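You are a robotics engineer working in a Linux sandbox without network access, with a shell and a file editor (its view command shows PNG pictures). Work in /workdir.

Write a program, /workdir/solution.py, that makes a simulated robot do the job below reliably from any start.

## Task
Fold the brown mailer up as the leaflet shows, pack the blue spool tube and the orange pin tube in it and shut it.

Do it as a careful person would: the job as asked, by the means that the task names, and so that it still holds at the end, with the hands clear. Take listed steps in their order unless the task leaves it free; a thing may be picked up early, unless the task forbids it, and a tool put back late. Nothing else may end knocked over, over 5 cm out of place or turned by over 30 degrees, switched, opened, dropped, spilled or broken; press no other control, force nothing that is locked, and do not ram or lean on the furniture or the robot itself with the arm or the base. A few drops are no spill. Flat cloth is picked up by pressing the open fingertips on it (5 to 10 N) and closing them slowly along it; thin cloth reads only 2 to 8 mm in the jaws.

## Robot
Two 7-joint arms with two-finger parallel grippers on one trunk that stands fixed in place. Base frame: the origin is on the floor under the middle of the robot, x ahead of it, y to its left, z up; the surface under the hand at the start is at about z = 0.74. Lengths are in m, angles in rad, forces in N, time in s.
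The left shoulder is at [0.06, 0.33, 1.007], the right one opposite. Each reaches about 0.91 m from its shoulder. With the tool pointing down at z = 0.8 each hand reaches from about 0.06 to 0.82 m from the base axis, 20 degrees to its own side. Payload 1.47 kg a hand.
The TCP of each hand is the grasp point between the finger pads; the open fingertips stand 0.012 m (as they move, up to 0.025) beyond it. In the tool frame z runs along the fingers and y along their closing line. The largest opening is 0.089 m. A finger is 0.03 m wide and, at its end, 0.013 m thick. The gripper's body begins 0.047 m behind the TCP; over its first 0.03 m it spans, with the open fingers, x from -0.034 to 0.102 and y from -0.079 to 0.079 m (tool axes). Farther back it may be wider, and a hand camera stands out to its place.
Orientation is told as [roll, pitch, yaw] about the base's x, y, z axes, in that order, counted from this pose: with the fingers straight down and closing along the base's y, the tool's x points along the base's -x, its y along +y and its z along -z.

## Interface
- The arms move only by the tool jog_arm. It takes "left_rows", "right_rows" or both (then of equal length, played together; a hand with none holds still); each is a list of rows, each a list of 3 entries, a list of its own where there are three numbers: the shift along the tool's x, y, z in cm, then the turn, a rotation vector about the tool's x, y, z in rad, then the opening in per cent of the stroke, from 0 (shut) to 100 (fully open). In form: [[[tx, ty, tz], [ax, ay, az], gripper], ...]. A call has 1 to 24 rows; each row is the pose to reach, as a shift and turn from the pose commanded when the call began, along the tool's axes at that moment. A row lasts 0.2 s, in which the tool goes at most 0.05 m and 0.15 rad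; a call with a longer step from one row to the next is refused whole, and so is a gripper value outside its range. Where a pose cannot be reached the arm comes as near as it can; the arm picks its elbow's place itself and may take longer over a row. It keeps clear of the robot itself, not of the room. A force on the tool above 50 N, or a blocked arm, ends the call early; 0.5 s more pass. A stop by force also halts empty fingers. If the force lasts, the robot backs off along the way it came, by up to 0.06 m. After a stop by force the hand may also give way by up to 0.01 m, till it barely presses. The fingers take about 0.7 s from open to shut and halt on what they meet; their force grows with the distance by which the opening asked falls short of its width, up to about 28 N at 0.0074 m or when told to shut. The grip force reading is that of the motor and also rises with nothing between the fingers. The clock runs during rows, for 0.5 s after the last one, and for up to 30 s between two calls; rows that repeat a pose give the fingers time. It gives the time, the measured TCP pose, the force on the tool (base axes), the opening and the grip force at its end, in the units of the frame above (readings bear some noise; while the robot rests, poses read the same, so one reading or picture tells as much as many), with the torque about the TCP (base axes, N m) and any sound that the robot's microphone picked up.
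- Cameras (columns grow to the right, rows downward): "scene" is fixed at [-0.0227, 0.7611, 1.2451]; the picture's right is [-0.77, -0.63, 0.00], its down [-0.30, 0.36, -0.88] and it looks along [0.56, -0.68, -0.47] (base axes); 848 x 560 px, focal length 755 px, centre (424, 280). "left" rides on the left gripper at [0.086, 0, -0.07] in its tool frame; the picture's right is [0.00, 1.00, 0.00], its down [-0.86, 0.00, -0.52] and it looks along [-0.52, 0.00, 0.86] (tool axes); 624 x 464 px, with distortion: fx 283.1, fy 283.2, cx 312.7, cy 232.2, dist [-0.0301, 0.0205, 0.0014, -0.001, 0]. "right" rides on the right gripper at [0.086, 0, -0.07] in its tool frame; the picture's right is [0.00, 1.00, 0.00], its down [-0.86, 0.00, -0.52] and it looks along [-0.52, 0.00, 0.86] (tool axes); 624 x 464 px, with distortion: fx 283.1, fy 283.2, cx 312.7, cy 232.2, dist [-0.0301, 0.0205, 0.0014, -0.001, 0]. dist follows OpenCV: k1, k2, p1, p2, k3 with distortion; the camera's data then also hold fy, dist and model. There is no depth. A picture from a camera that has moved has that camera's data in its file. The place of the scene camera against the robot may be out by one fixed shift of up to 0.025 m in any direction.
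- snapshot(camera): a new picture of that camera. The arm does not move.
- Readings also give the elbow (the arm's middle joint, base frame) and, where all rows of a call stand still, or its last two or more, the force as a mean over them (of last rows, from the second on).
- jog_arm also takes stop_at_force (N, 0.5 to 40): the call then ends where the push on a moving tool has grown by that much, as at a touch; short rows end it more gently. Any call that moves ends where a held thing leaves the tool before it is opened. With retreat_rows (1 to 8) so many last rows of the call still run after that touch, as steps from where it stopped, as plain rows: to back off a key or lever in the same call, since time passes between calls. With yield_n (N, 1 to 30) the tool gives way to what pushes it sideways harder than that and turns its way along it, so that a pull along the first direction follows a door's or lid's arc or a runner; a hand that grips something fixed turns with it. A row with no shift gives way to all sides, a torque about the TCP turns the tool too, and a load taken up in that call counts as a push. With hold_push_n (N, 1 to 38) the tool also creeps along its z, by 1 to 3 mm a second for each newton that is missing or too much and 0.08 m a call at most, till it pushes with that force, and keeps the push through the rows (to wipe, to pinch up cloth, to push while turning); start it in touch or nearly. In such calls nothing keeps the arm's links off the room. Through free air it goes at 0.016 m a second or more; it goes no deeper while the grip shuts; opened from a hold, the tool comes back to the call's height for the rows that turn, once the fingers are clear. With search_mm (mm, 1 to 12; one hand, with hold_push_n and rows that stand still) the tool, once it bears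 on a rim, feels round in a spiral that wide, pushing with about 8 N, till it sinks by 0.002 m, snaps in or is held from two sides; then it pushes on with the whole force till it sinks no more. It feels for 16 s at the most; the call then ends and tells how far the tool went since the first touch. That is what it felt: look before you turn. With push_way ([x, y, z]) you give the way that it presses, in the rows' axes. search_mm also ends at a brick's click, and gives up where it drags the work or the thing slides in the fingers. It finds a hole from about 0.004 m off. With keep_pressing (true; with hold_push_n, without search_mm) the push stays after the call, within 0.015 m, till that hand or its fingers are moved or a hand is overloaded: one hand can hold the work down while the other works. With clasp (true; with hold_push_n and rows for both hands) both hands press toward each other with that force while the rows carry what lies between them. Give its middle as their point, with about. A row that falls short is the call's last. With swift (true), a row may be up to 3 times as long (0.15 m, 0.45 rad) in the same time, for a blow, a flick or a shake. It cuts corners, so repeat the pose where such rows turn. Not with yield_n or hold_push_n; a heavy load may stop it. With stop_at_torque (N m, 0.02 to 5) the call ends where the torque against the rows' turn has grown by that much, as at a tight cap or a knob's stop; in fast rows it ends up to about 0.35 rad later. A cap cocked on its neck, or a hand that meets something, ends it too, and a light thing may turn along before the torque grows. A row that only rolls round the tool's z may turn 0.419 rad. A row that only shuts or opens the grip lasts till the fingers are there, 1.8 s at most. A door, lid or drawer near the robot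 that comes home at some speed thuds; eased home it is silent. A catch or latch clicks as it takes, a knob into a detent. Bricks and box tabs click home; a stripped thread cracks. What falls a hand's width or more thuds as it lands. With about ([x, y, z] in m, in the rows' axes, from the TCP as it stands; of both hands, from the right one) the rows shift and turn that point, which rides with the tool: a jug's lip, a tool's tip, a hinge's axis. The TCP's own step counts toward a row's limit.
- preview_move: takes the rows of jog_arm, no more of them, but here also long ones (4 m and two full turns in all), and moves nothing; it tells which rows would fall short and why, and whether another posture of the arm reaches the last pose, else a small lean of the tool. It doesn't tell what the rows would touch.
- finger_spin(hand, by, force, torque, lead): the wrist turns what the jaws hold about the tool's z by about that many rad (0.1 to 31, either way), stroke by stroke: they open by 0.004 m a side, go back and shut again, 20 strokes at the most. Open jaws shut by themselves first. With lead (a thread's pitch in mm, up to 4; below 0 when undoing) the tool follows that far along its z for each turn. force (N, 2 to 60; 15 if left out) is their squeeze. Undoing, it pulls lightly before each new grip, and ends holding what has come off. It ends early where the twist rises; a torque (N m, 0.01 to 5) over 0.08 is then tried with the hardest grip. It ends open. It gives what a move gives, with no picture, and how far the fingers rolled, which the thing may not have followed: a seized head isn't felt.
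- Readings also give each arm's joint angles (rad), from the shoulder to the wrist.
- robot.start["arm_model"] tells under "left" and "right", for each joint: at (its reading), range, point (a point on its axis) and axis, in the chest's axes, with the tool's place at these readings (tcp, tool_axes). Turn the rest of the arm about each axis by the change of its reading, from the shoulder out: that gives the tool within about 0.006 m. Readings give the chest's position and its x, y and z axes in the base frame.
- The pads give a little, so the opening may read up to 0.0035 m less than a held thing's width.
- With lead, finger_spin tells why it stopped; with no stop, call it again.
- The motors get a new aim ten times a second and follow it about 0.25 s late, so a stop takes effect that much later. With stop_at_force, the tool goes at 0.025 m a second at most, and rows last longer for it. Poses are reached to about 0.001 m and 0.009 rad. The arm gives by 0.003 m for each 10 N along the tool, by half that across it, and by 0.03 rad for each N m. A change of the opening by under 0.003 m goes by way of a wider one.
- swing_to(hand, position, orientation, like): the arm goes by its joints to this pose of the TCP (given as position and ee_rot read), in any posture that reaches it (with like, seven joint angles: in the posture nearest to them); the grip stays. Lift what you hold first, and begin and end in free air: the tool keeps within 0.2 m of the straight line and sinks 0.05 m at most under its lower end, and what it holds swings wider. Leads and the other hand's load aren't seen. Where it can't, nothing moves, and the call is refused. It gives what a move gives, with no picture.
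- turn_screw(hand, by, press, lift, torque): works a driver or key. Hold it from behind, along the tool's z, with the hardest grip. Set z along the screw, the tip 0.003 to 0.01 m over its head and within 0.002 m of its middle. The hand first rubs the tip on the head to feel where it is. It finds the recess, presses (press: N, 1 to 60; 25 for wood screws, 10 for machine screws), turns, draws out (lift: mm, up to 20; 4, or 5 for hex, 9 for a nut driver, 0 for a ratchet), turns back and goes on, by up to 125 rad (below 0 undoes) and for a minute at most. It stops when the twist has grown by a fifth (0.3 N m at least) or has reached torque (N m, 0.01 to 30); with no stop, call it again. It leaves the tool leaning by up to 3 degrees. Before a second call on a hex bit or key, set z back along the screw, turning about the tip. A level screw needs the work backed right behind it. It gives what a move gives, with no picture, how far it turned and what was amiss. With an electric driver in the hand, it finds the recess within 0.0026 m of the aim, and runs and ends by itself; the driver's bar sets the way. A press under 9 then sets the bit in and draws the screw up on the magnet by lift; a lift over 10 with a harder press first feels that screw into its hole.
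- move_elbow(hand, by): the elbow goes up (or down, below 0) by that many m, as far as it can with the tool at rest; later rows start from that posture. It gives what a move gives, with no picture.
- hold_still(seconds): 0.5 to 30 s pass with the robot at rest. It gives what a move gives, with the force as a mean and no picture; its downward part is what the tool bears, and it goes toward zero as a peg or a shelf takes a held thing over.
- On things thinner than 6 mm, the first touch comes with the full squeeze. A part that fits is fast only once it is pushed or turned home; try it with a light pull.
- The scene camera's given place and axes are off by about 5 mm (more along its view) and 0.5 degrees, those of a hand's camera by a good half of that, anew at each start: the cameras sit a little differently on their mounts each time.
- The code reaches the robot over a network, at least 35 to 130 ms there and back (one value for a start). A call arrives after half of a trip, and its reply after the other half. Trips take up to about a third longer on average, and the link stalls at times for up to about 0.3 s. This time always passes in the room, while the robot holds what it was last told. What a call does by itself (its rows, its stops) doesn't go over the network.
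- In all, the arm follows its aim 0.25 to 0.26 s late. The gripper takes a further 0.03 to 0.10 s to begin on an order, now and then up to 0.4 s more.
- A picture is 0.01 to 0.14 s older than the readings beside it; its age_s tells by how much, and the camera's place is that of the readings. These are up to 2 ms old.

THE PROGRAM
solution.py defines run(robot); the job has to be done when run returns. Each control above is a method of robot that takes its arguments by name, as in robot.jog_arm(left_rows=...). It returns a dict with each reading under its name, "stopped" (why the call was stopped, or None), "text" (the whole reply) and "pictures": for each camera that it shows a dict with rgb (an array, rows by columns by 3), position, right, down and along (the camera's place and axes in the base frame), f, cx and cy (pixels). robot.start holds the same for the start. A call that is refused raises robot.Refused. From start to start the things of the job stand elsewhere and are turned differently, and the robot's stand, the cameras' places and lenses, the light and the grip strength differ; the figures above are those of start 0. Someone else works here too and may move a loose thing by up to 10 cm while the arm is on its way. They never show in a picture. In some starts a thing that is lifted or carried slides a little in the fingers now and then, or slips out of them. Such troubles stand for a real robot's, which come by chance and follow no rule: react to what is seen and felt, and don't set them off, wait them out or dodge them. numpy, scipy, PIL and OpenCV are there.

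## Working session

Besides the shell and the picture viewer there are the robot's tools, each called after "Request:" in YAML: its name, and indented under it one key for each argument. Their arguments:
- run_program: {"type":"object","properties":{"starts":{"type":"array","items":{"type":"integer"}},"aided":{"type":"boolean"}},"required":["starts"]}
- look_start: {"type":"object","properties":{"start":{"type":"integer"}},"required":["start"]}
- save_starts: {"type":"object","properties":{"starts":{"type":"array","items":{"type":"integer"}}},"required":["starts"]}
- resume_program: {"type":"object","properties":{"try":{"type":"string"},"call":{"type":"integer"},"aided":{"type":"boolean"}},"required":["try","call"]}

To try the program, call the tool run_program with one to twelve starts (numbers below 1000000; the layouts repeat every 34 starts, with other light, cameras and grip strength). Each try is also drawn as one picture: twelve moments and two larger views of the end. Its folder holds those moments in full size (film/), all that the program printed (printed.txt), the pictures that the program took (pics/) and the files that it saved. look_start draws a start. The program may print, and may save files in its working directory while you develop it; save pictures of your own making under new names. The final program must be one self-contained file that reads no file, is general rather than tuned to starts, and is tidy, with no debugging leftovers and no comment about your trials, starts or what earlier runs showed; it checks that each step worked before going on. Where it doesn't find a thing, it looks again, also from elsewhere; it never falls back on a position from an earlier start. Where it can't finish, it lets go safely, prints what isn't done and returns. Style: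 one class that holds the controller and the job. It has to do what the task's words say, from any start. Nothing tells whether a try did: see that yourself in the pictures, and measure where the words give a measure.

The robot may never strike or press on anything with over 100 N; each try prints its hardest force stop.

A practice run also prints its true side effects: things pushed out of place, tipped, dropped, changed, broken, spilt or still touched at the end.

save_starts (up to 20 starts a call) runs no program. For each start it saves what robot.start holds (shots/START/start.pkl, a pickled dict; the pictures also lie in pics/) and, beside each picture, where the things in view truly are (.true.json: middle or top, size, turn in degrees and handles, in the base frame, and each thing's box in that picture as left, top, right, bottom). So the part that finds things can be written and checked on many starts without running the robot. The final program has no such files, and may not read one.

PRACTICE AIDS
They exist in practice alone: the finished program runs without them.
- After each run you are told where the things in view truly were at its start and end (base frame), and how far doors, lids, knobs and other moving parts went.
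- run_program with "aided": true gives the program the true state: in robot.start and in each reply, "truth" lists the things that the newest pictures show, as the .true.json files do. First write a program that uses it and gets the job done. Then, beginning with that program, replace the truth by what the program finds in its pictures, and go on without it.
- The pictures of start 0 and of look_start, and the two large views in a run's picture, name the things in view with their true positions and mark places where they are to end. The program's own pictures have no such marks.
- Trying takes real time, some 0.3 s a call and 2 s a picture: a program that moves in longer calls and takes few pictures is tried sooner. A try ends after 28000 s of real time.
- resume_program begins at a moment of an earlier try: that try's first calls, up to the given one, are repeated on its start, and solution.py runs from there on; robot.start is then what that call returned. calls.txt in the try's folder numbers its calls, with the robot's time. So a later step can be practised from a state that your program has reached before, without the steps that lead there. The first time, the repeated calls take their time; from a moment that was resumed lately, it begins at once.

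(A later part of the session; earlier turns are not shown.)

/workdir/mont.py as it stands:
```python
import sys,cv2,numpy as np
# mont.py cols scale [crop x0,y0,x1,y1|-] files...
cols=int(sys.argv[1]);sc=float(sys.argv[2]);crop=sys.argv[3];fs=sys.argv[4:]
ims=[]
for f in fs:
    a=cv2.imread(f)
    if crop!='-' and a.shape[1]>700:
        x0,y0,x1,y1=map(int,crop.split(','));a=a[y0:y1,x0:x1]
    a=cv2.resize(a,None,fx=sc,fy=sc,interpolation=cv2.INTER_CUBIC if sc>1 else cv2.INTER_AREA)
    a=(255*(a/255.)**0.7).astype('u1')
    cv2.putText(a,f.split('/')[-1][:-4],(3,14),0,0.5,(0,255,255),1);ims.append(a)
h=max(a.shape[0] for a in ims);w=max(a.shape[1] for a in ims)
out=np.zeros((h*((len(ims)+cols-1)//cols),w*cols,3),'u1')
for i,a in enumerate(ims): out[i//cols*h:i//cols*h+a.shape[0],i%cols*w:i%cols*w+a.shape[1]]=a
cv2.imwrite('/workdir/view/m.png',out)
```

```bash
cd /workdir; cat src/a_head.py src/b_model.py src/c2_ctl.py
```

```text
"""Fold a roll-end mailer from its flat blank, pack two tubes in it and shut it.

Lengths are in mm and angles in degrees. The room frame has X to the robot's right, Y ahead
and Z up from the table top. The mailer frame lies in the middle of the mailer's floor, with
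y toward the lid. A hand pose is the vector (tip x, y, z, lean x, lean y, spin, gap): the place
of the finger tips, how the hand leans from upright, the bearing of its camera and its opening.
"""
import re
from types import SimpleNamespace

import cv2
import numpy as np
from scipy.linalg import block_diag
from scipy.optimize import least_squares
from scipy.spatial import ConvexHull
from scipy.spatial.transform import Rotation

HANDS = ("left", "right")
CAMERAS = HANDS + ("scene",)
TO_ROOM = np.array([[0.0, -1, 0], [1, 0, 0], [0, 0, 1]])
TOOL_DOWN = np.diag([-1.0, 1, -1])
TABLE = np.array([0, 0, 0.74])
UP = np.array([0.0, 0, 1])
OPEN = 88.8
FINGER = 14.2
HALF = 1.5
HOOK = np.array([172, 76])
DEPTH, ROWS = 8, 10
FREEING_TURN = 54
WING_CORNER = np.array([129, 186])
LID_HINGE = np.array([26, 51.5, 60.6])
MOUNT_SLACK = np.array([[3, 3, 3, 0.3, 0.3, 0.3]] * 2 + [[12, 12, 12, 0.5, 0.5, 0.5]])
CELL = 5
GRID = np.stack(np.meshgrid(np.arange(-850, 850, CELL), np.arange(200, 1050, CELL), [0.0]), -1)[:, :, 0]
TABLE_TINT = (-0.29, -0.19)

TUBE_WIDTH = 26
BLUE = SimpleNamespace(name="blue spool tube", length=110, hand="left", hue=-1, least=(0.85, 0.85))
ORANGE = SimpleNamespace(name="orange pin tube", length=82, hand="right", hue=1, least=(0.52, 0.27))

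SHOULDERS = {"left": np.array([0.06, 0.33, 1.007]), "right": np.array([0.06, -0.33, 1.007])}
LINKS = np.array([[0, 0, 0], [0, 0, 0], [0, 0, 0.293], [0.0525, 0, 0], [-0.0775, 0, 0.3425],
                  [0, 0, 0], [-0.076, 0, 0.097]])
FLANGE = 0.1498
JOINT_LOW = np.array([-3.054, -2.024, -3.054, -0.052, -3.054, -1.658, -3.054])
JOINT_HIGH = np.array([3.054, 2.059, 3.054, 3.159, 3.054, 3.106, 3.054])


class Setback(Exception):
    """A step went wrong and may be tried again."""


class Unfinished(Exception):
    """The job cannot go on."""


def vec(*values):
    return np.array(values, float)


def sin(angle):
    return np.sin(np.radians(angle))


def cos(angle):
    return np.cos(np.radians(angle))


def bearing(v):
    return np.degrees(np.arctan2(v[1], v[0]))


def wrap(angle, period=360):
    return (angle + period / 2) % period - period / 2


def turn_x(angle):
    c, s = cos(angle), sin(angle)
    return np.array([[1, 0, 0], [0, c, -s], [0, s, c]])


def turn_y(angle):
    c, s = cos(angle), sin(angle)
    return np.array([[c, 0, s], [0, 1, 0], [-s, 0, c]])


def turn_z(angle):
    c, s = cos(angle), sin(angle)
    return np.array([[c, -s, 0], [s, c, 0], [0, 0, 1]])


def turn(rotation_vector):
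    return Rotation.from_rotvec(rotation_vector, degrees=True).as_matrix()


def to_room(point):
    return TO_ROOM @ (np.asarray(point) - TABLE) * 1000


def corners(xs, ys, zs):
    return np.array([(x, y, z) for x in xs for y in ys for z in zs], float)


# Hand poses

def tip_length(gap):
    """How far the finger tips stand beyond the TCP at this opening."""
    return 55 * np.sqrt(1 - ((gap / 2 - 8.94) / 55) ** 2) - 30.04


def tool_axes(lean, spin):
    return turn((-lean[1], lean[0], 0)) @ turn_z(spin - 180) @ TOOL_DOWN


def pose(point, lean=(0, 0), spin=0, gap=0, contact=(0, 0, 0)):
    """The pose that brings contact (in tool axes, from between the finger tips) to point."""
    return np.r_[vec(*point) - tool_axes(lean, spin) @ vec(*contact), lean, spin, gap]


def pose_from_axes(tip, axes, gap, near_spin):
    back = -axes[:, 2]
    off = max(np.hypot(back[0], back[1]), 1e-9)
    lean = back[:2] / off * bearing((back[2], off))
    spin = bearing(turn((lean[1], -lean[0], 0)) @ axes[:, 0])
    return np.r_[tip, lean, near_spin + wrap(spin - near_spin), gap]


def touching(point, normal, lean, spin):
    """The pose with the shut finger tips against the plane through point."""
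    x, y, z = tool_axes(lean, spin).T @ normal
    depth = FINGER * abs(x) + max(7 * abs(y), 12.7 * abs(y) + 5 * z)
    return pose(vec(*point) + depth * normal, lean, spin)


def tcp(p):
    axes = tool_axes(p[3:5], p[5])
    return p[:3] - axes[:, 2] * tip_length(p[6]), axes


def moved(p, x=0, y=0, z=0):
    return p + vec(x, y, z, 0, 0, 0, 0)


def raised(p, z):
    return moved(p, z=z)


def opened(p, gap):
    return np.r_[p[:6], gap]


def carried(p, origin, yaw):
    """The pose p of a frame that lies at origin and is turned by yaw."""
    axes = turn_z(yaw)
    return np.r_[np.r_[origin, 0] + axes @ p[:3], axes[:2, :2] @ p[3:5], p[5] + yaw, p[6]]


def mirrored(p):
    return vec(-p[0], p[1], p[2], -p[3], p[4], 180 - p[5], p[6])


def mirrored_in_y(p):
    return vec(p[0], -p[1], p[2], p[3], -p[4], 360 - p[5], p[6])


def hook(hinge, length, angle, depth, bite=0, x=35, lean=27):
    """The narrow side of the fingers under the end of a panel that points at the robot.

    The panel is hinged at y = hinge and stands at angle; the finger tips reach depth past its end.
    """
    axes = turn_x(-angle)
    end = vec(x, hinge, HALF) + axes @ vec(0, bite - length, -HALF)
    way = vec(0, -sin(lean), cos(lean)) if angle < 90 - lean else -axes[:, 1]
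    return pose(end - depth * way, (0, -lean), 270, contact=(-FINGER, 0, 0))


def shoulder(hand):
    return to_room(SHOULDERS[hand])[:2]


def reaching_lean(hand, point):
    """Upright where the arm reaches so, else leaning toward its shoulder."""
    way = shoulder(hand) - point[:2]
    distance = np.linalg.norm(way)
    return way / distance * np.clip((distance - 680) / 4.2, 0, 35)


def hand_shapes(p):
    """Convex hulls that cover a hand at pose p, as arrays of corners."""
    place, axes = tcp(p)
    half, tip = p[6] / 2, tip_length(p[6])
    shapes = [corners((-36, 36), (-54, 54), (-47, -150)), corners((-60, -30), (-24, 24), (-78, -127)),
              corners((36, 106), (-16, 16), (-72, -128))]
    for side in (vec(1, 1, 1), vec(1, -1, 1)):
        shapes.append(corners((-15, 15), (half, half + 13), (tip, tip - 38)) * side)
        shapes.append(np.r_[corners((-15, 15), (half + 2, half + 13), (tip - 14,)),
                            corners((-15, 15), (half + 2, half + 36), (tip - 62,)),
                            corners((-15, 15), (14, 50), (-60,))] * side)
        shapes.append(corners((-8, 8), (50, 88), (-47, -95)) * side)
    return [shape @ axes.T + place for shape in shapes]


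def clearance(p, points):
    """How far the points stay from a hand at pose p; below zero where they are inside it."""
    hulls = (ConvexHull(shape).equations for shape in hand_shapes(p))
    return min((points @ planes[:, :3].T + planes[:, 3]).max(1).min() for planes in hulls)


# Arm kinematics, in the robot's own base frame (m, rad)

def forward(hand, joints):
    """The TCP, the tool's axes, and a point on and the direction of each joint's axis."""
    sign = -1 if hand == "left" else 1
    place, axes, points, hinges = SHOULDERS[hand], np.eye(3), [], []
    for index, (link, angle) in enumerate(zip(LINKS, np.degrees(joints))):
        place = place + axes @ link
        points.append(place)
        hinges.append(axes[:, 1] if index % 2 else axes[:, 2] * sign)
        axes = axes @ (turn_y(angle) if index % 2 else turn_z(sign * angle))
    return place + axes[:, 2] * FLANGE, axes * vec(-1, -1, 1), np.array(points), np.array(hinges)


def posture(hand, p):
    """Joint angles with the elbow upright for a room pose, and by how many mm they miss it."""
    place, axes = tcp(p)
    place, axes = TO_ROOM.T @ place / 1000 + TABLE, TO_ROOM.T @ axes
    sign = 1 if hand == "left" else -1
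    way = bearing(TO_ROOM @ (place - SHOULDERS[hand]))
    joints = vec(sign * np.radians(way - 90), 0, 0, 2, 0, 1, sign * np.radians(p[5] - way))
    for _ in range(60):
        tip, tool, points, hinges = forward(hand, joints)
        error = np.r_[place - tip, 0.3 * Rotation.from_matrix(axes @ tool.T).as_rotvec()]
        jacobian = np.r_[np.cross(hinges, tip - points).T, 0.3 * hinges.T]
        inverse = jacobian.T @ np.linalg.inv(jacobian @ jacobian.T + 1e-5 * np.eye(6))
        step = inverse @ error - 0.3 * joints[2] * (np.eye(7) - inverse @ jacobian)[:, 2]
        joints = np.clip(joints + step / max(1, abs(step).max() / 0.3), JOINT_LOW, JOINT_HIGH)
        if abs(step).max() < 2e-4:
            break
    return joints, 1000 * np.linalg.norm(error)


# The mailer: panels of card, each hinged to its parent along its own x axis

def both_halves(*half):
    return list(half) + [(-x, y) for x, y in half[::-1]]


def mailer_panels():
    """name: (parent, middle of the hinge on the parent, bearing of the hinge, outline)."""
    ear = [(3.3, 0), (3.3, 46), (6, 47.9), (40.5, 47.9), (54.6, 23), (56.4, 0)]
    wing = [(1.5, 0), (3, 8.5), (13.5, 25), (32, 41.7), (45, 49.8), (75.5, 49.8), (93, 0)]
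    panels = {
        "floor": (None, (0, 0), 0, both_halves((88.3, -51.5), (88.3, 51.5))),
        "front": ("floor", (0, -51.5), 180, both_halves((85, 0), (85, 58.4), (11, 58.4), (8, 52), (3, 48.4))),
        "back": ("floor", (0, 51.5), 0, both_halves((85, 0), (85, 59.1))),
        "lid": ("back", (0, 59.1), 0, both_halves((77, 0), (77, 99.4))),
        "flap": ("lid", (0, 99.4), 0, both_halves((71.8, 0), (71.6, 33), (66, 45.3), (55, 52.6))),
    }
    for side, k in (("left", -1), ("right", 1)):
        for name, parent, x, outline in (("front ear", "front", -85 * k, ear),
                                         ("back ear", "back", 85 * k, ear), ("wing", "lid", 77 * k, wing)):
            sign = -np.sign(x)
            panels[f"{side} {name}"] = (parent, (x, 0), 90 * sign, [(a * sign, b) for a, b in outline])
        panels[f"{side} outer"] = ("floor", (88.3 * k, 0), -90 * k, both_halves((52.8, 0), (52.8, 59)))
        panels[f"{side} top"] = (f"{side} outer", (0, 59), 0, both_halves((48.6, 0), (48.6, 6.7)))
        panels[f"{side} inner"] = (f"{side} top", (0, 6.7), 0, both_halves((48.4, 0), (45.6, 57.6), (10, 57.6), (7, 60.2)))
    return panels


def mailer_model():
    """The panels as masks, with points along their edges and over their faces."""
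    panels = mailer_panels()
    names = list(panels)
    masks = np.zeros((len(names), 400, 400), np.uint8)
    carries = np.eye(len(names), dtype=bool)
    edges, faces = [], []
    for index, (parent, _, _, outline) in enumerate(panels.values()):
        outline = np.array(outline, np.float32)
        if cv2.contourArea(outline, True) < 0:
            outline = outline[::-1]
        cv2.fillPoly(masks[index], [np.round((outline + (100, 80)) * 32).astype(np.int32)], 1, shift=4)
        if parent:
            carries[index] |= carries[names.index(parent)]
        for a, b in zip(outline, np.roll(outline, -1, 0)):
            length = np.linalg.norm(b - a)
            count = round(length / 6)
            edges += [(index, *(a + (b - a) * (i + 0.5) / count), *((b - a) / length)) for i in range(count)]
        faces += [(index, x, y) for x in range(-77, 78, 22) for y in range(-35, 100, 22)
                  if cv2.pointPolygonTest(outline, (x, y), True) > 4]
    edges, faces = np.array(edges), np.array(faces)
    return SimpleNamespace(panels=panels, names=names, masks=masks, carries=carries,
                           edge_panel=edges[:, 0].astype(int), edge=edges[:, 1:3], edge_way=edges[:, 3:],
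                           face_panel=faces[:, 0].astype(int), face=faces[:, 1:])


MODEL = mailer_model()


def panel_frames(state):
    """Origins and axes of all panels. A state is X, Y, yaw and the fold of each further panel."""
    origins, axes = [vec(state[0], state[1], HALF)], [turn_z(state[2])]
    for (parent, hinge, way, _), fold in zip(list(MODEL.panels.values())[1:], state[3:]):
        index = MODEL.names.index(parent)
        origins.append(origins[index] + axes[index][:, :2] @ hinge)
        axes.append(axes[index] @ turn_z(way) @ turn_x(fold))
    return np.array(origins), np.array(axes)


def on_panels(frames, panel, points):
    return frames[0][panel] + np.einsum("nij,nj->ni", frames[1][panel][:, :, :2], points)


def first_card(frames, eye, points):
    """Where the rays from eye to points first meet card, as a share of their length."""
    origins, axes = frames
    start = np.einsum("pji,pj->pi", axes, eye - origins)[:, None]
    way = (points - eye) @ axes
    first = np.full(len(points), np.inf)
    for face in (-HALF, HALF):
        share = (face - start[..., 2]) / (way[..., 2] + 1e-9)
        cell = np.clip((start[..., :2] + share[..., None] * way[..., :2] + (100, 80)) * 2 + 0.5, 0, 399).astype(int)
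        met = MODEL.masks[np.arange(len(axes))[:, None], cell[..., 1], cell[..., 0]] & (share > 0)
        first = np.minimum(first, np.where(met, share, np.inf).min(0))
    return first


class MailerJob:
    """The controller and the job.

    Steps are written for the mailer's left side, with the left hand working and the right hand
    helping. With side set to "right" they are mirrored and the hands change roles.
    """

    def __init__(self, robot):
        self.robot = robot
        self.reading = robot.start
        self.aimed = {}
        for hand, sign in zip(HANDS, (1, -1)):
            way = bearing(to_room(self.reading[hand + "_position"])[:2] - shoulder(hand))
            self.aimed[hand] = pose(UP, spin=way + sign * np.degrees(self.reading[hand + "_joint angles"][6]))
            self.aimed[hand] = self.measured(hand)
        self.tint = {}
        self.mounts = np.zeros(MOUNT_SLACK.shape)
        self.mounts_known = np.diag(MOUNT_SLACK.ravel() ** -2)
        self.state = np.zeros(len(MODEL.names) + 2)
        self.side = "left"
        self.holder = None
        self.outlook = pose((-165, 0, 140), (-20, 0), 0)
        self.tubes = {}
        self.edge = self.sides = self.clear = self.foot = self.home = self.stand = None

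    # Moving

    @property
    def worker(self):
        return self.side

    @property
    def helper(self):
        return "right" if self.side == "left" else "left"

    def panel(self, name):
        return MODEL.names.index(name if name in MODEL.names else f"{self.side} {name}")

    def fold(self, name):
        return self.state[self.panel(name) + 2]

    def in_room(self, p):
        return carried(p if self.side == "left" else mirrored(p), self.state[:2], self.state[2])

    def in_mailer(self, p):
        p = carried(moved(p, -self.state[0], -self.state[1]), (0, 0), -self.state[2])
        return p if self.side == "left" else mirrored(p)

    def gap(self, hand):
        return min(OPEN, 1000 * self.reading[hand + "_finger_gap"])

    def force(self, hand):
        return TO_ROOM @ self.reading[hand + "_wrist_force"]

    def measured(self, hand):
        axes = TO_ROOM @ Rotation.from_euler("xyz", self.reading[hand + "_ee_rot"]).as_matrix() @ TOOL_DOWN
        tip = to_room(self.reading[hand + "_position"]) + axes[:, 2] * tip_length(self.gap(hand))
        return pose_from_axes(tip, axes, self.gap(hand), self.aimed[hand][5])

    def resume(self):
        """After a stop the hands are aimed at where they stand."""
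        for hand in HANDS:
            self.aimed[hand] = opened(self.measured(hand), self.aimed[hand][6])

    def jog(self, ways, speed=40, turn_rate=7.5, hold=0, **options):
        """Take hands together through their lists of room poses, by speed mm and turn_rate degrees a row.

        Card that slides off between open fingers stops the robot as a lost load does; then the move
        goes on. A grip that matters is checked by its width afterwards.
        """
        rows = {hand: [self.aimed[hand]] for hand in ways}
        for index in range(max(map(len, ways.values()))):
            legs = {hand: (rows[hand][-1], way[min(index, len(way) - 1)]) for hand, way in ways.items()}
            count = 1 + int(max(max(np.linalg.norm(tcp(b)[0] - tcp(a)[0]) / speed, np.linalg.norm((b - a)[:3]) / speed,
                                    np.linalg.norm((b - a)[3:6]) / turn_rate, abs(b[6] - a[6]) / 25)
                                for a, b in legs.values()))
            for hand, (a, b) in legs.items():
                rows[hand] += list(np.linspace(a, b, count + 1)[1:])
        rows = {hand: way[1:] + way[-1:] * hold for hand, way in rows.items()}
        for first in range(0, max(map(len, rows.values())), 24):
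            orders = {}
            for hand, way in rows.items():
                place, axes = tcp(self.aimed[hand])
                orders[hand + "_rows"] = [[(axes.T @ (tcp(p)[0] - place) / 10).tolist(),
                                           Rotation.from_matrix(axes.T @ tcp(p)[1]).as_rotvec().tolist(),
                                           float(np.clip(100 * p[6] / OPEN, 0, 100))] for p in way[first:first + 24]]
            self.reading = self.robot.jog_arm(**orders, **options)
            self.aimed.update({hand: way[first:first + 24][-1] for hand, way in rows.items()})
            slip = re.search(r"row (\d+).*left the tool", self.reading["stopped"] or "")
            if slip:
                rest = {hand: rows.get(hand, [])[first + int(slip[1]):] or [self.aimed[hand]] for hand in HANDS}
                self.resume()
                return self.jog(rest, speed, turn_rate, **options)
            if self.reading["stopped"] or "out of reach" in self.reading["text"]:
                self.resume()
                raise Setback(self.reading["stopped"] or "out of reach")

    def swing(self, hand, p):
        """Take a hand through free air to a room pose, with its elbow upright."""
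        p = opened(p, self.aimed[hand][6])
        if abs(p - self.aimed[hand]).max() < 1.5:
            return
        place, axes = tcp(p)
        try:
            self.reading = self.robot.swing_to(
                hand=hand, position=(TO_ROOM.T @ place / 1000 + TABLE).tolist(), like=posture(hand, p)[0].tolist(),
                orientation=Rotation.from_matrix(TO_ROOM.T @ axes @ TOOL_DOWN).as_euler("xyz").tolist())
        except self.robot.Refused:
            self.jog({hand: [p]})
            return
        self.aimed[hand] = p
        if self.reading["stopped"]:
            self.resume()
            raise Setback(self.reading["stopped"])

    def move(self, work=None, assist=None, **options):
        """Jog the working and the helping hand through a pose, or a list of poses, in the mailer's frame."""
        self.jog({hand: [self.in_room(p) for p in np.atleast_2d(way)]
                  for hand, way in ((self.worker, work), (self.helper, assist)) if way is not None}, **options)

    def reach(self, work=None, assist=None):
        """Swing the hands to poses in the mailer's frame."""
        for hand, p in ((self.worker, work), (self.helper, assist)):
            if p is not None:
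                self.swing(hand, self.in_room(p))

    def pose_of(self, hand):
        return self.in_mailer(self.aimed[hand])

    def wait(self, seconds):
        self.reading = self.robot.hold_still(seconds=seconds)

    def bear_down(self, hand, push):
        """Press down with a hand that is about in touch, and ease off what it pushes sideways."""
        for _ in range(4):
            excess = self.force(hand) - push * UP
            if np.linalg.norm(excess) < 2.5:
                return
            self.jog({hand: [moved(self.aimed[hand], *0.55 * excess)]}, speed=6, hold=3)
        if self.force(hand)[2] < 0.6 * push:
            raise Setback("the hand does not bear on the card")

    def touch(self, hand, p, force):
        """Lower a hand toward a room pose until it meets something. Gives how far it stays above the pose."""
        try:
            self.jog({hand: [p]}, stop_at_force=force)
        except Setback:
            return self.aimed[hand][2] - p[2]
        return 0

    def back_off(self, *hands):
        """Draw hands back along their fingers and then up, clear of everything."""
        for hand in hands:
            for _ in range(3):
                p = self.aimed[hand]
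                loose = opened(p, min(OPEN, self.gap(hand) + 10)) if self.gap(hand) > 2 else p
                back = moved(loose, *(-np.clip(130 - p[2], 30, 70) * tcp(p)[1][:, 2]))
                try:
                    self.jog({hand: [loose, loose, back]}, speed=12)
                    self.jog({hand: [raised(back, max(0, 150 - back[2]))]})
                    break
                except Setback:
                    continue

    def achieve(self, what, done, step, check, tries=3):
        """Do a step and check on it until it is done. What says why the job ends without it, if it does."""
        for _ in range(tries):
            if done():
                return
            try:
                if self.holder == self.helper and not self.pinching():
                    self.release_front()
                    self.hold_front()
                step()
            except Setback:
                self.back_off(*(hand for hand in HANDS if hand != self.holder))
            check()
        if what and not done():
            raise Unfinished(what)

    def crease(self, name, step, rest, enough, *hands):
        """Do a step until a panel, which it should leave at rest degrees, stays at enough or more."""
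        guesses = [{name: angle} for angle in (rest, *range(0, 125, 20))]
        self.achieve(f"the {name} panel does not stay folded", lambda: self.fold(name) >= enough, step,
                     lambda: self.look(*(hands or (self.worker,)), guesses=guesses))
```

```bash
cd /workdir; cat dev.py; cat pl.sh; ls runs | tail -30; cat runs/063_start22/printed.txt | tail -30
```

```text
# ---------------------------------------------------------------- development wrapper
import pickle, time, traceback, sys, copy, builtins
np.set_printoptions(precision=1, suppress=True, linewidth=220)
_log = open("log.txt", "w"); _rec = open("rec.pkl", "wb")
def log(*a): _log.write(" ".join(str(x) for x in a) + "\n"); _log.flush()
def rec(kind, **d): pickle.dump(dict(kind=kind, **d), _rec); _rec.flush()
def print(*a): log("PRINT", *a); builtins.print(*a)
LONG = {"front": "front wall", "back": "back wall", "lid": "lid", "flap": "tuck flap"}
for _s in HANDS:
    LONG.update({f"{_s} {a}": f"{_s} {b}" for a, b in (("front ear", "front ear"), ("back ear", "back ear"), ("wing", "lid wing"), ("outer", "outer wall"), ("top", "wall top"), ("inner", "inner wall"))})
SHORT = dict(zip(MODEL.names[1:], "fw bw lid tuck lfe lbe lw lo lt li rfe rbe rw ro rt ri".split()))
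def f1(v): return "(" + " ".join(f"{x:.1f}" for x in v) + ")"
def f0(v): return "(" + " ".join(f"{x:.0f}" for x in v) + ")"
def where():
    f = sys._getframe(); n = []
    while f:
        if f.f_lineno < DEV_LINE and "solution" in f.f_code.co_filename + "solution" and f.f_globals.get("DEV_LINE") and f.f_code.co_name not in ("jog", "move", "swing", "reach", "<lambda>", "<listcomp>", "wait", "_move", "ease", "_ease", "bring", "bear_down"):
            n.append(f"{f.f_code.co_name}:{f.f_lineno}")
        f = f.f_back
    return (n + ["?"])[0]
class Spy:
    def __init__(s, robot): s.r = robot; s.start = robot.start; s.Refused = robot.Refused; s.t = robot.start["t"]; s.T = {}; s.seen = {}; s.truth(robot.start)
    def truth(s, r):
        t = r.get("truth") or []
        if isinstance(t, dict): t = t.get("things", [])
        for x in t: s.T[x["name"]] = x; s.seen[x["name"]] = s.t
    def __getattr__(s, name):
        def call(**kw):
            try: r = getattr(s.r, name)(**kw)
            except s.Refused as e: log("  REFUSED", name, where(), str(e)[:200]); raise
            s.t = r.get("t", s.t)
            if name == "snapshot": s.truth(r); return r
            if name == "preview_move": return r
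            F = {h: TO_ROOM @ r[h + "_wrist_force"] for h in HANDS}
            extra = [l[:150] for l in r["text"].split("\n") if l and not l.startswith(("t:", "left_", "right_", "chest", "left joints", "right joints", "hardest", "stops so"))]
            rec("call", name=name, at=where(), kw=kw, r={k: v for k, v in r.items() if k not in ("pictures", "truth", "arm_model")}, side=s.job.side, state=s.job.state.copy())
            if extra or r["stopped"] or max(np.linalg.norm(f) for f in F.values()) > LOUD:
                log(f"   {s.t:.0f} {where()}", *(f"{h[0]}F{f0(F[h])} g{1000*r[h+'_finger_gap']:.1f}" for h in HANDS), r["stopped"] or "", *extra)
            return r
        return call
KEEP = "state".split()
class Dev(MailerJob):
    stage = 0; last = None
    def dump(s): rec("state", t=s.robot.t, stage=s.stage, d={k: copy.deepcopy(v) for k, v in s.__dict__.items() if k not in ("robot", "reading", "last", "stage")})
    def true_state(s):
        T = s.robot.T; out = np.full(len(s.state), np.nan); new = lambda n: n in T and s.robot.t - s.robot.seen[n] < 1.5
        if new("brown mailer"): m = T["brown mailer"]; out[:3] = *to_room(m["centre"])[:2], (m["yaw"] + 270) % 360 - 180
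        for i, n in enumerate(MODEL.names[1:]):
            if new("brown mailer " + LONG[n]): out[3 + i] = T["brown mailer " + LONG[n]]["now"]
        return out
    def report(s, tag):
        t = s.true_state(); d = s.state - t; d[2] = wrap(d[2]); tilt = s.robot.T.get("brown mailer", {}).get("tilt")
        log(f"  {tag} {s.robot.t:.0f} {f1(s.state[:3])} err{f1(d[:3])}" + (f" tilt{tilt}" if tilt else ""), f"sh{s.last.share:.2f}" if s.last else "",
            *(f"{SHORT[n]}={a:.0f}" + (f"/{b:.0f}" if abs(a - b) > 2.5 else "?" if np.isnan(b) and s.robot.T else "") for n, a, b in zip(MODEL.names[1:], s.state[3:], t[3:])
              if abs(a - b) > 2.5 or not (abs(a) < 2.5 or abs(a - 90) < 2.5)))
        rec("truth", t=s.robot.t, est=s.state.copy(), true=t)
    def fit(s, *a, **k): s.last = MailerJob.fit(s, *a, **k); return s.last
    def view(s, camera, picture=None):
        picture = picture or s.robot.snapshot(camera=camera)["pictures"][camera]
        rec("view", t=s.robot.t, camera=camera, at=where(), meta={k: v for k, v in picture.items() if k != "rgb"}, key=int(picture["rgb"].astype(np.int64).sum()),
            reading={k: v for k, v in s.reading.items() if k not in ("pictures", "truth", "arm_model", "text")}, aimed=dict(s.aimed), mounts=s.mounts.copy(), tint=dict(s.tint),
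            true=s.true_state(), things={k: v for k, v in s.robot.T.items() if "tube" in k})
        v = MailerJob.view(s, camera, picture); v.key = int(picture["rgb"].astype(np.int64).sum()); return v
    def track(s, views, guesses=({},), calibrate=False, **k):
        rec("track", t=s.robot.t, keys=[v.key for v in views], guesses=guesses, state=s.state.copy(), side=s.side, mounts=s.mounts.copy(), true=s.true_state(), calibrate=calibrate)
        try: return MailerJob.track(s, views, guesses, calibrate, **k)
        except Setback: log("  TRACK FAILED"); raise
        finally: s.report("track")
    def tube_in(s, views, tube, perched=False):
        rec("tube", t=s.robot.t, keys=[v.key for v in views], name=tube.name, perched=perched, state=s.state.copy(), mounts=s.mounts.copy(), true=s.robot.T.get(tube.name))
        p = MailerJob.tube_in(s, views, tube, perched); t = s.robot.T.get(tube.name)
        true = np.r_[to_room(t["centre"])[:2], t["yaw"] + 90, to_room(t["centre"])[2] - 13, 0] if t else np.full(5, np.nan)
        d = None if p is None else p - true
        if d is not None: d[2] = wrap(d[2], 180)
        log(f"  tube {tube.name[:4]} {s.robot.t:.0f}", "".join(v.camera[0] for v in views), f0(true) if p is None else f0(p), "NONE" if p is None else "err" + f1(d), f"tilt{t['tilt']}" if t and t.get("tilt") else "")
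        return p
    def achieve(s, what, done, step, check, tries=3):
        def step2():
            s.dump(); log(f"> {getattr(step, '__qualname__', '').replace('MailerJob.', '').replace('.<locals>.step', '')} {s.side[0]} {s.robot.t:.0f}")
            try: step()
            except Setback as e: log("  SETBACK", str(e)[:150]); raise
        def check2(): check(); s.dump()
        return MailerJob.achieve(s, what, done, step2, check2, min(tries, TRIES) if tries <= 3 else tries)
    def move(s, *a, **k):
        MailerJob.move(s, *a, **k); w = where()
        if w.split(":")[0] in WATCH and s.robot.T:
            for c in ("scene", s.helper): s.robot.snapshot(camera=c)
            t = s.true_state(); d = t[:3] - s.state[:3]; g = lambda n: t[s.panel(n) + 2]
            names = ("lid", "flap", "left wing", "right wing") if s.stage > 6 else ("outer", "top", "inner", "back", "front")
            log(f"  watch {s.robot.t:.0f} {w} d{f0(d)}", f0([g(n) for n in names]), *(f"F{f0(turn_z(-s.state[2]) @ s.force(h))}" for h in (s.worker, s.helper)), f"g{s.gap(s.worker):.1f}")
    def map_table(s, *a):
        s.report("survey"); MailerJob.map_table(s, *a); log("  edge", s.edge, "sides", s.sides, "home", s.home, "mounts", *map(f1, s.mounts))
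    def stages(s):
        def wrapped(i, name, stage):
            def go():
                s.stage = i; s.dump(); log(f"== {i} {name} t={s.robot.t:.0f} real={time.time() - T0:.0f}"); stage()
            return name, go
        return [wrapped(i, *x) for i, x in enumerate(MailerJob.stages(s))][s.stage:LAST + 1]
T0 = time.time()
def run(robot):
    spy = Spy(robot); job = spy.job = Dev(spy)
    if RESUME:
        import zlib, base64
        d = pickle.loads(zlib.decompress(base64.b64decode(RESUME))); job.__dict__.update(d["d"]); job.stage = d["stage"]
    try:
        EXTRA(job) if EXTRA else job.run()
    except Exception:
        log(traceback.format_exc()); builtins.print("CRASH", traceback.format_exc()[-300:])
    job.dump(); log(f"== end t={spy.t:.0f} real={time.time() - T0:.0f}")
# pry log condensed: pl.sh run nlines
awk '/^  track/{t=$2" "$3" "$4" "$5" "$6" "$7" "$8" "$9; if(p)print p; p="T "t; next} /^     L/{print p, $0; p=""; next} /tube/{next} {if(p)print p; p=""; print}' runs/$1/log.txt | sed -f f.sed | sed 's/  */ /g; s/\.[0-9]\([ )]\)/\1/g' | cut -c1-175 | head -${2:-60}
058_start153
058_start154
058_start155
058_start156
058_start157
058_start160
058_start162
058_start164
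058_start165
058_start166
058_start167
058_start168
059_start0
059_start14
059_start22
059_start29
060_start0
060_start14
060_start22
061_start0
061_start14
061_start22
062_start0
062_start14
062_start22
063_start0
063_start14
063_start22
063_start34
063_start56
```

```bash
cd /workdir; for s in 0 34 22 14; do echo "#### $s"; sh pl.sh 063_start$s 34; done
```

```text
#### 0
 survey 21 (-123 454 -11) err(-0 -1 0) sh0.93
 edge 297 sides [-670. 480.] home [-40. 375 0. ] mounts (-0 1 -0 0 -0 0) (-0 0 -1 -0 0 0) (-14 0 6 0 0 0)
> park l 21
> park l 44
 survey 82 (-97 460 -4) err(0 -1 0) sh0.93
 edge 297 sides [-655. 485.] home [-40. 375 0. ] mounts (-0 2 -0 0 -0 0) (-0 0 -2 -0 0 0) (-15 -1 7 0 0 0)
PRY 8 9 (1, np.float64(250.7340274220873)) sunk 46
T 93 (-90 465 -3) err(-0 -1 -0) sh0.86
 t101 a4 d8 B (-256 441 -36) L (-54 759 0) foot 274 rel 36 lF(5 8 15) (156 14 4) rF(2 -3 4) (168 388 24)
T 111 (-250 442 -34) err(-0 -0 -0) tilt1
 t111 after B (-250 443 -34) L (-56 764 1) foot 270 rel 35 lF(0 0 -0) (160 -12 140) rF(1 -1 -0) (222 381 150)
PRY 4 9 (1, np.float64(259.4682036037783)) sunk 24
T 119 (-241 446 -33) err(-0 -0 0) tilt1
 t126 a41 d8 B (-265 440 -35) L (-71 765 2) foot 277 rel 37 lF(-1 18 10) (179 62 2) rF(0 -16 7) (149 386 27)
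 t136 a51 d6 B (-307 455 -45) L (-75 768 5) foot 304 rel 50 lF(1 9 17) (196 61 2) rF(-0 -1 1) (129 443 17)
T 146 (-318 477 -46) err(0 0 -0) tilt3
 t146 after B (-319 477 -46) L (-78 779 1) foot 295 rel 47 lF(-0 0 -0) (229 48 144) rF(-1 -0 0) (189 452 150)
PRY 12 9 (1, np.float64(266.2514757463208)) sunk 19
T 153 (-152 520 -3) err(0 -1 -0) sh0.85
 t162 a9 d12 B (-183 489 -13) L (-78 798 -3) foot 221 rel 10 lF(10 8 28) (96 -102 3) rF(-2 -6 4) (187 248 27)
T 173 (-170 486 -9) err(-0 -1 -0) sh0.83
 t173 after B (-170 488 -9) L (-77 794 -4) foot 216 rel 5 lF(-0 -1 -0) (75 -128 138) rF(-1 0 1) (236 220 145)
PRY 8 16 (1, np.float64(256.85397120923255)) sunk 46
T 180 (-153 493 -6) err(-0 -0 -0) sh0.85
 t189 a7 d8 B (-337 471 -42) L (-108 791 1) foot 300 rel 43 lF(5 7 17) (175 50 4) rF(2 -3 2) (148 427 23)
T 201 (-315 462 -40) err(-0 -1 -0) tilt1
 t201 after B (-315 464 -40) L (-95 791 3) foot 299 rel 43 lF(1 -0 0) (166 19 143) rF(1 -1 -0) (185 420 152)
PRY 4 16 (1, np.float64(271.29198979751277)) sunk 11
T 213 (-286 460 -37) err(-0 0 -0) tilt1
 t222 a46 d4 B (-352 484 -49) L (-99 798 5) foot 330 rel 54 lF(2 7 12) (201 64 2) rF(-0 0 1) (90 440 23)
T 233 (-309 529 -52) err(-1 -1 -0) tilt3
 t233 after B (-308 531 -52) L (-36 828 0) foot 326 rel 52 lF(0 1 -0) (221 0 145) rF(-1 0 0) (116 399 150)
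FREE
== end t=233 real=367
#### 34
 survey 23 (-119 455 -10) err(-1 -1 -0) sh0.92
 edge 297 sides [-665. 485.] home [-40. 375 0. ] mounts (1 1 -1 0 -0 0) (0 2 1 -0 0 0) (1 4 6 -0 0 -0)
> park l 23
> park l 45
 survey 84 (-99 461 -4) err(-0 -0 0) sh0.92
 edge 297 sides [-655. 480.] home [-40. 375 0. ] mounts (1 1 -1 0 -0 0) (-0 2 1 -0 0 0) (2 3 6 -0 0 -0)
PRY 8 9 (1, np.float64(247.26708453379828)) sunk 47
T 95 (-89 468 -2) err(-1 -1 0) sh0.86
 t102 a3 d8 B (-242 435 -35) L (-48 758 1) foot 276 rel 36 lF(4 9 18) (142 12 4) rF(3 -4 8) (159 385 24)
T 113 (-237 436 -33) err(-1 -1 -0) tilt1
 t113 after B (-236 437 -33) L (-50 763 2) foot 272 rel 35 lF(-0 0 0) (149 -18 138) rF(1 0 2) (211 375 148)
PRY 4 9 (1, np.float64(260.52406622204205)) sunk 23
T 120 (-229 440 -31) err(-1 -0 0) tilt1
 t127 a41 d10 B (-251 433 -33) L (-66 764 3) foot 277 rel 36 lF(1 20 11) (176 62 2) rF(1 -13 7) (154 386 26)
 t136 a50 d10 B (-291 440 -41) L (-79 763 7) foot 296 rel 48 lF(-1 14 21) (187 60 2) rF(1 -0 2) (140 439 20)
T 153 (-355 508 -48) err(0 -0 -0) tilt2
 t153 after B (-356 509 -48) L (-102 794 -4) foot 286 rel 44 lF(0 0 -1) (278 42 144) rF(-0 0 0) (219 459 152)
PRY 12 9 (1, np.float64(263.09056993702495)) sunk 22
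T 160 (-187 552 -6) err(-0 -0 0) sh0.86
 169 pry:1043 lF(1 -0 -0) g0 rF(0 0 0) g0 row 7 (left hand): 50 N 
 t169 a7 d12 B (-187 519 -9) L (-90 814 -8) foot 209 rel 1 lF(1 -0 -0) (110 -71 5) rF(0 0 0) (187 203 26)
 SETBACK row 7 (left hand): the force on the tool passed i
T 178 (-184 518 -8) err(-1 -0 0) sh0.82
 t178 after B (-183 519 -9) L (-86 814 -9) foot 210 rel 0 lF(0 -0 -1) (106 -78 148) rF(-0 0 -0) (223 193 153)
PRY 8 16 (1, np.float64(263.21153341602405)) sunk 48
T 186 (-177 521 -7) err(-1 -1 0) sh0.84
 t196 a4 d8 B (-367 512 -46) L (-112 809 -5) foot 294 rel 41 lF(6 10 24) (167 43 4) rF(2 -4 2) (144 415 26)
T 206 (-291 471 -41) err(-4 1 -1) tilt2
 t206 after B (-287 470 -40) L (-66 793 2) foot 294 rel 42 lF(1 1 0) (95 -12 141) rF(1 -0 0) (143 383 150)
PRY 4 16 (1, np.float64(270.20632994724883)) sunk 14
T 217 (-204 453 -32) err(-2 -0 0) tilt2
 t228 a40 d4 B (-276 493 -53) L (-17 795 8) foot 343 rel 61 lF(-3 9 6) (189 61 2) rF(3 -6 7) (36 394 28)
 TRACK FAILED
T 239 (-204 453 -32) err(17 -29 11) tilt4
#### 22
 survey 17 (-183 483 -29) err(-0 0 0) tilt1 sh0.92
 edge 347 sides [-615. 590.] home [-40. 400. 0.] mounts (-0 1 1 -0 -0 -0) (0 0 -1 0 0 -0) (5 -0 -2 0 0 0)
> park l 17
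> park l 40
 survey 77 (-124 483 -13) err(-1 1 0) sh0.92
 edge 347 sides [-620. 580.] home [-40. 395. 0.] mounts (-1 2 0 -0 0 -0) (0 1 -1 0 -0 -0) (6 -4 -1 0 0 0)
PRY 8 9 (1, np.float64(211.3410934695824)) sunk 47
T 88 (-112 490 -10) err(-1 0 0) sh0.86
 96 pry:1043 lF(-0 -1 4) g0 rF(-1 -1 0) g0 row 9 (left hand): 50 N 
 t96 a4 d8 B (-280 486 -41) L (-63 779 -7) foot 266 rel 34 lF(0 -1 4) (161 10 4) rF(-0 -1 0) (168 373 24)
 SETBACK row 9 (left hand): the force on the tool passed i
T 108 (-277 485 -39) err(-1 0 -0) tilt1
 t108 after B (-276 485 -39) L (-64 779 -7) foot 261 rel 32 lF(-0 -0 1) (171 -9 150) rF(0 0 1) (218 371 148)
PRY 4 9 (1, np.float64(247.879461937437)) sunk 31
T 115 (-126 498 -2) err(-0 0 0) sh0.86
 t123 a1 d4 B (-284 462 -38) L (-70 772 -2) foot 273 rel 36 lF(3 6 12) (151 8 4) rF(1 -5 2) (157 381 25)
T 133 (-275 465 -36) err(-0 0 -0) tilt1
 t133 after B (-275 465 -36) L (-70 780 -1) foot 271 rel 35 lF(0 0 -0) (157 -20 144) rF(0 -0 -0) (209 370 150)
PRY 12 9 (1, np.float64(260.6588568267473)) sunk 25
T 141 (-267 469 -34) err(-1 1 0) tilt1
 t148 a41 d12 B (-289 461 -37) L (-85 781 0) foot 280 rel 37 lF(-0 21 16) (175 63 1) rF(3 -15 5) (147 387 26)
 t159 a52 d7 B (-335 473 -47) L (-93 779 3) foot 306 rel 50 lF(2 7 16) (190 61 2) rF(0 1 0) (125 445 23)
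T 169 (-347 499 -48) err(-0 1 -0) tilt3
 t169 after B (-347 498 -48) L (-94 790 -1) foot 293 rel 47 lF(-0 -0 -1) (227 45 141) rF(0 0 -1) (185 452 150)
PRY 8 16 (1, np.float64(267.6356447192237)) sunk 21
T 181 (-194 534 -8) err(-0 1 -0) sh0.85
 t191 a12 d8 B (-222 512 -16) L (-97 814 -7) foot 221 rel 9 lF(6 3 24) (102 -108 3) rF(-1 -3 4) (199 245 26)
T 202 (-188 520 -7) err(-0 1 0) sh0.82
 t202 after B (-188 519 -8) L (-95 815 -8) foot 210 rel 0 lF(0 -1 -1) (56 -151 142) rF(-1 0 0) (240 188 150)
PRY 4 16 (1, np.float64(263.1256783778101)) sunk 50
T 211 (-180 524 -6) err(-1 1 -0) sh0.84
 221 pry:1043 lF(-1 0 3) g0 rF(-0 -1 1) g0 row 16 (left hand): 50 N 
 t221 a3 d4 B (-333 506 -38) L (-118 812 -4) foot 270 rel 34 lF(-1 -0 3) (153 9 5) rF(0 -1 1) (163 375 25)
 SETBACK row 16 (left hand): the force on the tool passed 
#### 14
 survey 16 (28 491 2) err(1 -0 0) tilt1 sh0.93
 edge 347 sides [-565. 625.] home [-40. 412. 0.] mounts (-0 1 3 -0 -0 -0) (-0 -0 2 0 -0 0) (-9 2 -10 -0 -0 0)
> park l 16
 survey 60 (28 491 2) err(1 -0 0) tilt1 sh0.93
 edge 347 sides [-565. 630.] home [-40. 412. 0.] mounts (-0 2 2 -0 -0 -0) (-0 -0 2 0 -0 0) (-8 2 -10 -0 -0 0)
PRY 8 9 (1, np.float64(275.0329750131634)) sunk 21
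T 70 (36 497 3) err(1 -0 -0) tilt1
 t77 a6 d13 B (21 497 2) L (66 832 3) foot 236 rel 1 lF(7 18 6) (166 63 2) rF(-7 -19 8) (191 235 25)
 t86 a12 d24 B (3 503 -3) L (70 838 2) foot 237 rel 5 lF(11 31 13) (165 64 2) rF(-11 -27 10) (195 251 24)
 t96 a16 d24 B (-12 503 -6) L (71 839 1) foot 240 rel 7 lF(11 30 15) (165 63 2) rF(-4 -29 8) (197 262 24)
 t106 a20 d24 B (-30 504 -9) L (69 839 1) foot 240 rel 10 lF(9 33 12) (166 61 2) rF(-4 -28 10) (199 273 24)
 t115 a23 d24 B (-43 501 -13) L (70 838 2) foot 245 rel 15 lF(7 34 13) (165 64 2) rF(-1 -28 12) (193 293 24)
 t125 a27 d22 B (-59 496 -16) L (67 835 3) foot 249 rel 19 lF(2 31 16) (165 62 2) rF(2 -26 10) (191 312 24)
 t134 a33 d21 B (-82 488 -21) L (64 828 5) foot 255 rel 26 lF(-0 27 15) (166 62 2) rF(3 -23 11) (181 342 24)
 t145 a40 d22 B (-104 482 -26) L (60 823 7) foot 265 rel 33 lF(3 33 14) (166 62 2) rF(4 -24 16) (167 371 24)
 t154 a43 d22 B (-113 481 -28) L (59 822 7) foot 270 rel 35 lF(3 37 11) (166 62 2) rF(0 -30 18) (161 381 24)
 t164 a45 d22 B (-120 480 -30) L (60 823 7) foot 278 rel 37 lF(1 35 15) (166 63 2) rF(4 -32 20) (154 392 24)
 t173 a48 d22 B (-130 480 -32) L (60 823 7) foot 284 rel 39 lF(1 34 14) (167 63 2) rF(2 -27 18) (150 403 24)
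T 186 (-132 468 -31) err(1 -1 -0) tilt2
 t186 after B (-134 470 -31) L (50 818 9) foot 285 rel 40 lF(-1 0 -0) (170 38 129) rF(1 -0 -0) (211 428 144)
PRY 4 9 (1, np.float64(277.45567737360966)) sunk 16
T 192 (-122 470 -29) err(3 -1 0) tilt2
 t200 a44 d4 B (-126 495 -31) L (39 820 10) foot 258 rel 41 lF(4 12 7) (157 -25 6) rF(2 -8 3) (135 371 26)
 TRACK FAILED
T 209 (-122 470 -29) err(39 -1 3) tilt19
Traceback (most recent call last):
 File "solution.py", line 1866, in run
 EXTRA(job) if EXTRA else job.run()
 ~~~~~^^^^^
 File "solution.py", line 1898, in EXTRA
 s.wait(2); s.track([s.view(c) for c in CAMERAS]); _leaf(s, "after"); s.foot = getattr(s, "tfoot", s.foot)
 ~~~~~~~^^^^^^^^^^^^^^^^^^^^^^^^^^^^^^
 File "solution.py", line 1826, in track
 try: return MailerJob.track(s, views, guesses, calibrate, **k)
```

```bash
cd /workdir; ls runs/063_start0 runs/063_start0/film; ls runs/063_start0/pics | tr '\n' ' ' | sed 's/\.json[^ ]* //g' | cut -c1-2500; grep -n "snapshot" runs/063_start0/calls.txt | awk '{print $1,$2,$4,$5}' | tr '\n' ';' | cut -c1-2000
```

```text
runs/063_start0:
calls.txt
film
film.png
log.txt
pics
printed.txt
rec.pkl
solution.py

runs/063_start0/film:
00_0s.png
01_22s.png
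02_46s.png
03_72s.png
04_91s.png
05_107s.png
06_120s.png
07_136s.png
08_163s.png
09_180s.png
10_213s.png
11_233s.png
000_left000_left.png 000_right000_right.png 000_scene000_scene.png 005_left005_left.png 006_right006_right.png 007_scene007_scene.png 011_left011_left.png 012_right012_right.png 013_scene013_scene.png 017_left017_left.png 019_left019_left.png 031_left031_left.png 035_right035_right.png 037_right037_right.png 049_right049_right.png 053_left053_left.png 054_right054_right.png 055_scene055_scene.png 059_left059_left.png 060_right060_right.png 062_scene062_scene.png 067_left067_left.png 068_scene068_scene.png 073_scene073_scene.png 081_left081_left.png 082_right082_right.png 083_scene083_scene.png 088_left088_left.png 089_scene089_scene.png 094_scene094_scene.png 101_scene101_scene.png 109_left109_left.png 110_right110_right.png 111_scene111_scene.png 115_left115_left.png 116_scene116_scene.png 121_scene121_scene.png 129_left129_left.png 130_right130_right.png 131_scene131_scene.png 135_left135_left.png 136_scene136_scene.png 140_scene140_scene.png 148_left148_left.png 149_right149_right.png 150_scene150_scene.png 155_left155_left.png 156_scene156_scene.png 160_scene160_scene.png 167_left167_left.png 168_right168_right.png 169_scene169_scene.png 
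4:4 10.3 snapshot ;5:5 10.5 snapshot ;6:6 10.7 snapshot ;9:9 21.6 snapshot ;10:10 21.8 snapshot ;11:11 21.9 snapshot ;14:14 27.5 snapshot ;16:16 29.1 snapshot ;26:26 44.2 snapshot ;29:29 47.8 snapshot ;31:31 49.4 snapshot ;41:41 63.3 snapshot ;44:44 71.3 snapshot ;45:45 71.5 snapshot ;46:46 71.8 snapshot ;49:49 82.0 snapshot ;50:50 82.4 snapshot ;51:51 82.6 snapshot ;55:55 93.3 snapshot ;56:56 93.5 snapshot ;60:60 101.0 snapshot ;67:67 111.2 snapshot ;68:68 111.4 snapshot ;69:69 111.6 snapshot ;73:73 119.4 snapshot ;74:74 119.6 snapshot ;78:78 126.6 snapshot ;84:84 135.8 snapshot ;91:91 146.0 snapshot ;92:92 146.2 snapshot ;93:93 146.5 snapshot ;97:97 153.2 snapshot ;98:98 153.4 snapshot ;102:102 162.6 snapshot ;109:109 172.8 snapshot ;110:110 173.0 snapshot ;111:111 173.2 snapshot ;115:115 180.3 snapshot ;116:116 180.5 snapshot ;120:120 189.5 snapshot ;127:127 201.3 snapshot ;128:128 201.5 snapshot ;129:129 201.7 snapshot ;133:133 212.8 snapshot ;134:134 213.0 snapshot ;138:138 222.0 snapshot ;145:145 232.7 snapshot ;146:146 233.0 snapshot ;147:147 233.2 snapshot ;
```

```bash
cd /workdir; P=runs/063_start0/pics; python3 mont.py 2 1 - $P/094_scene.png $P/101_scene.png $P/111_scene.png $P/110_right.png
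```

```text
(no output)
```

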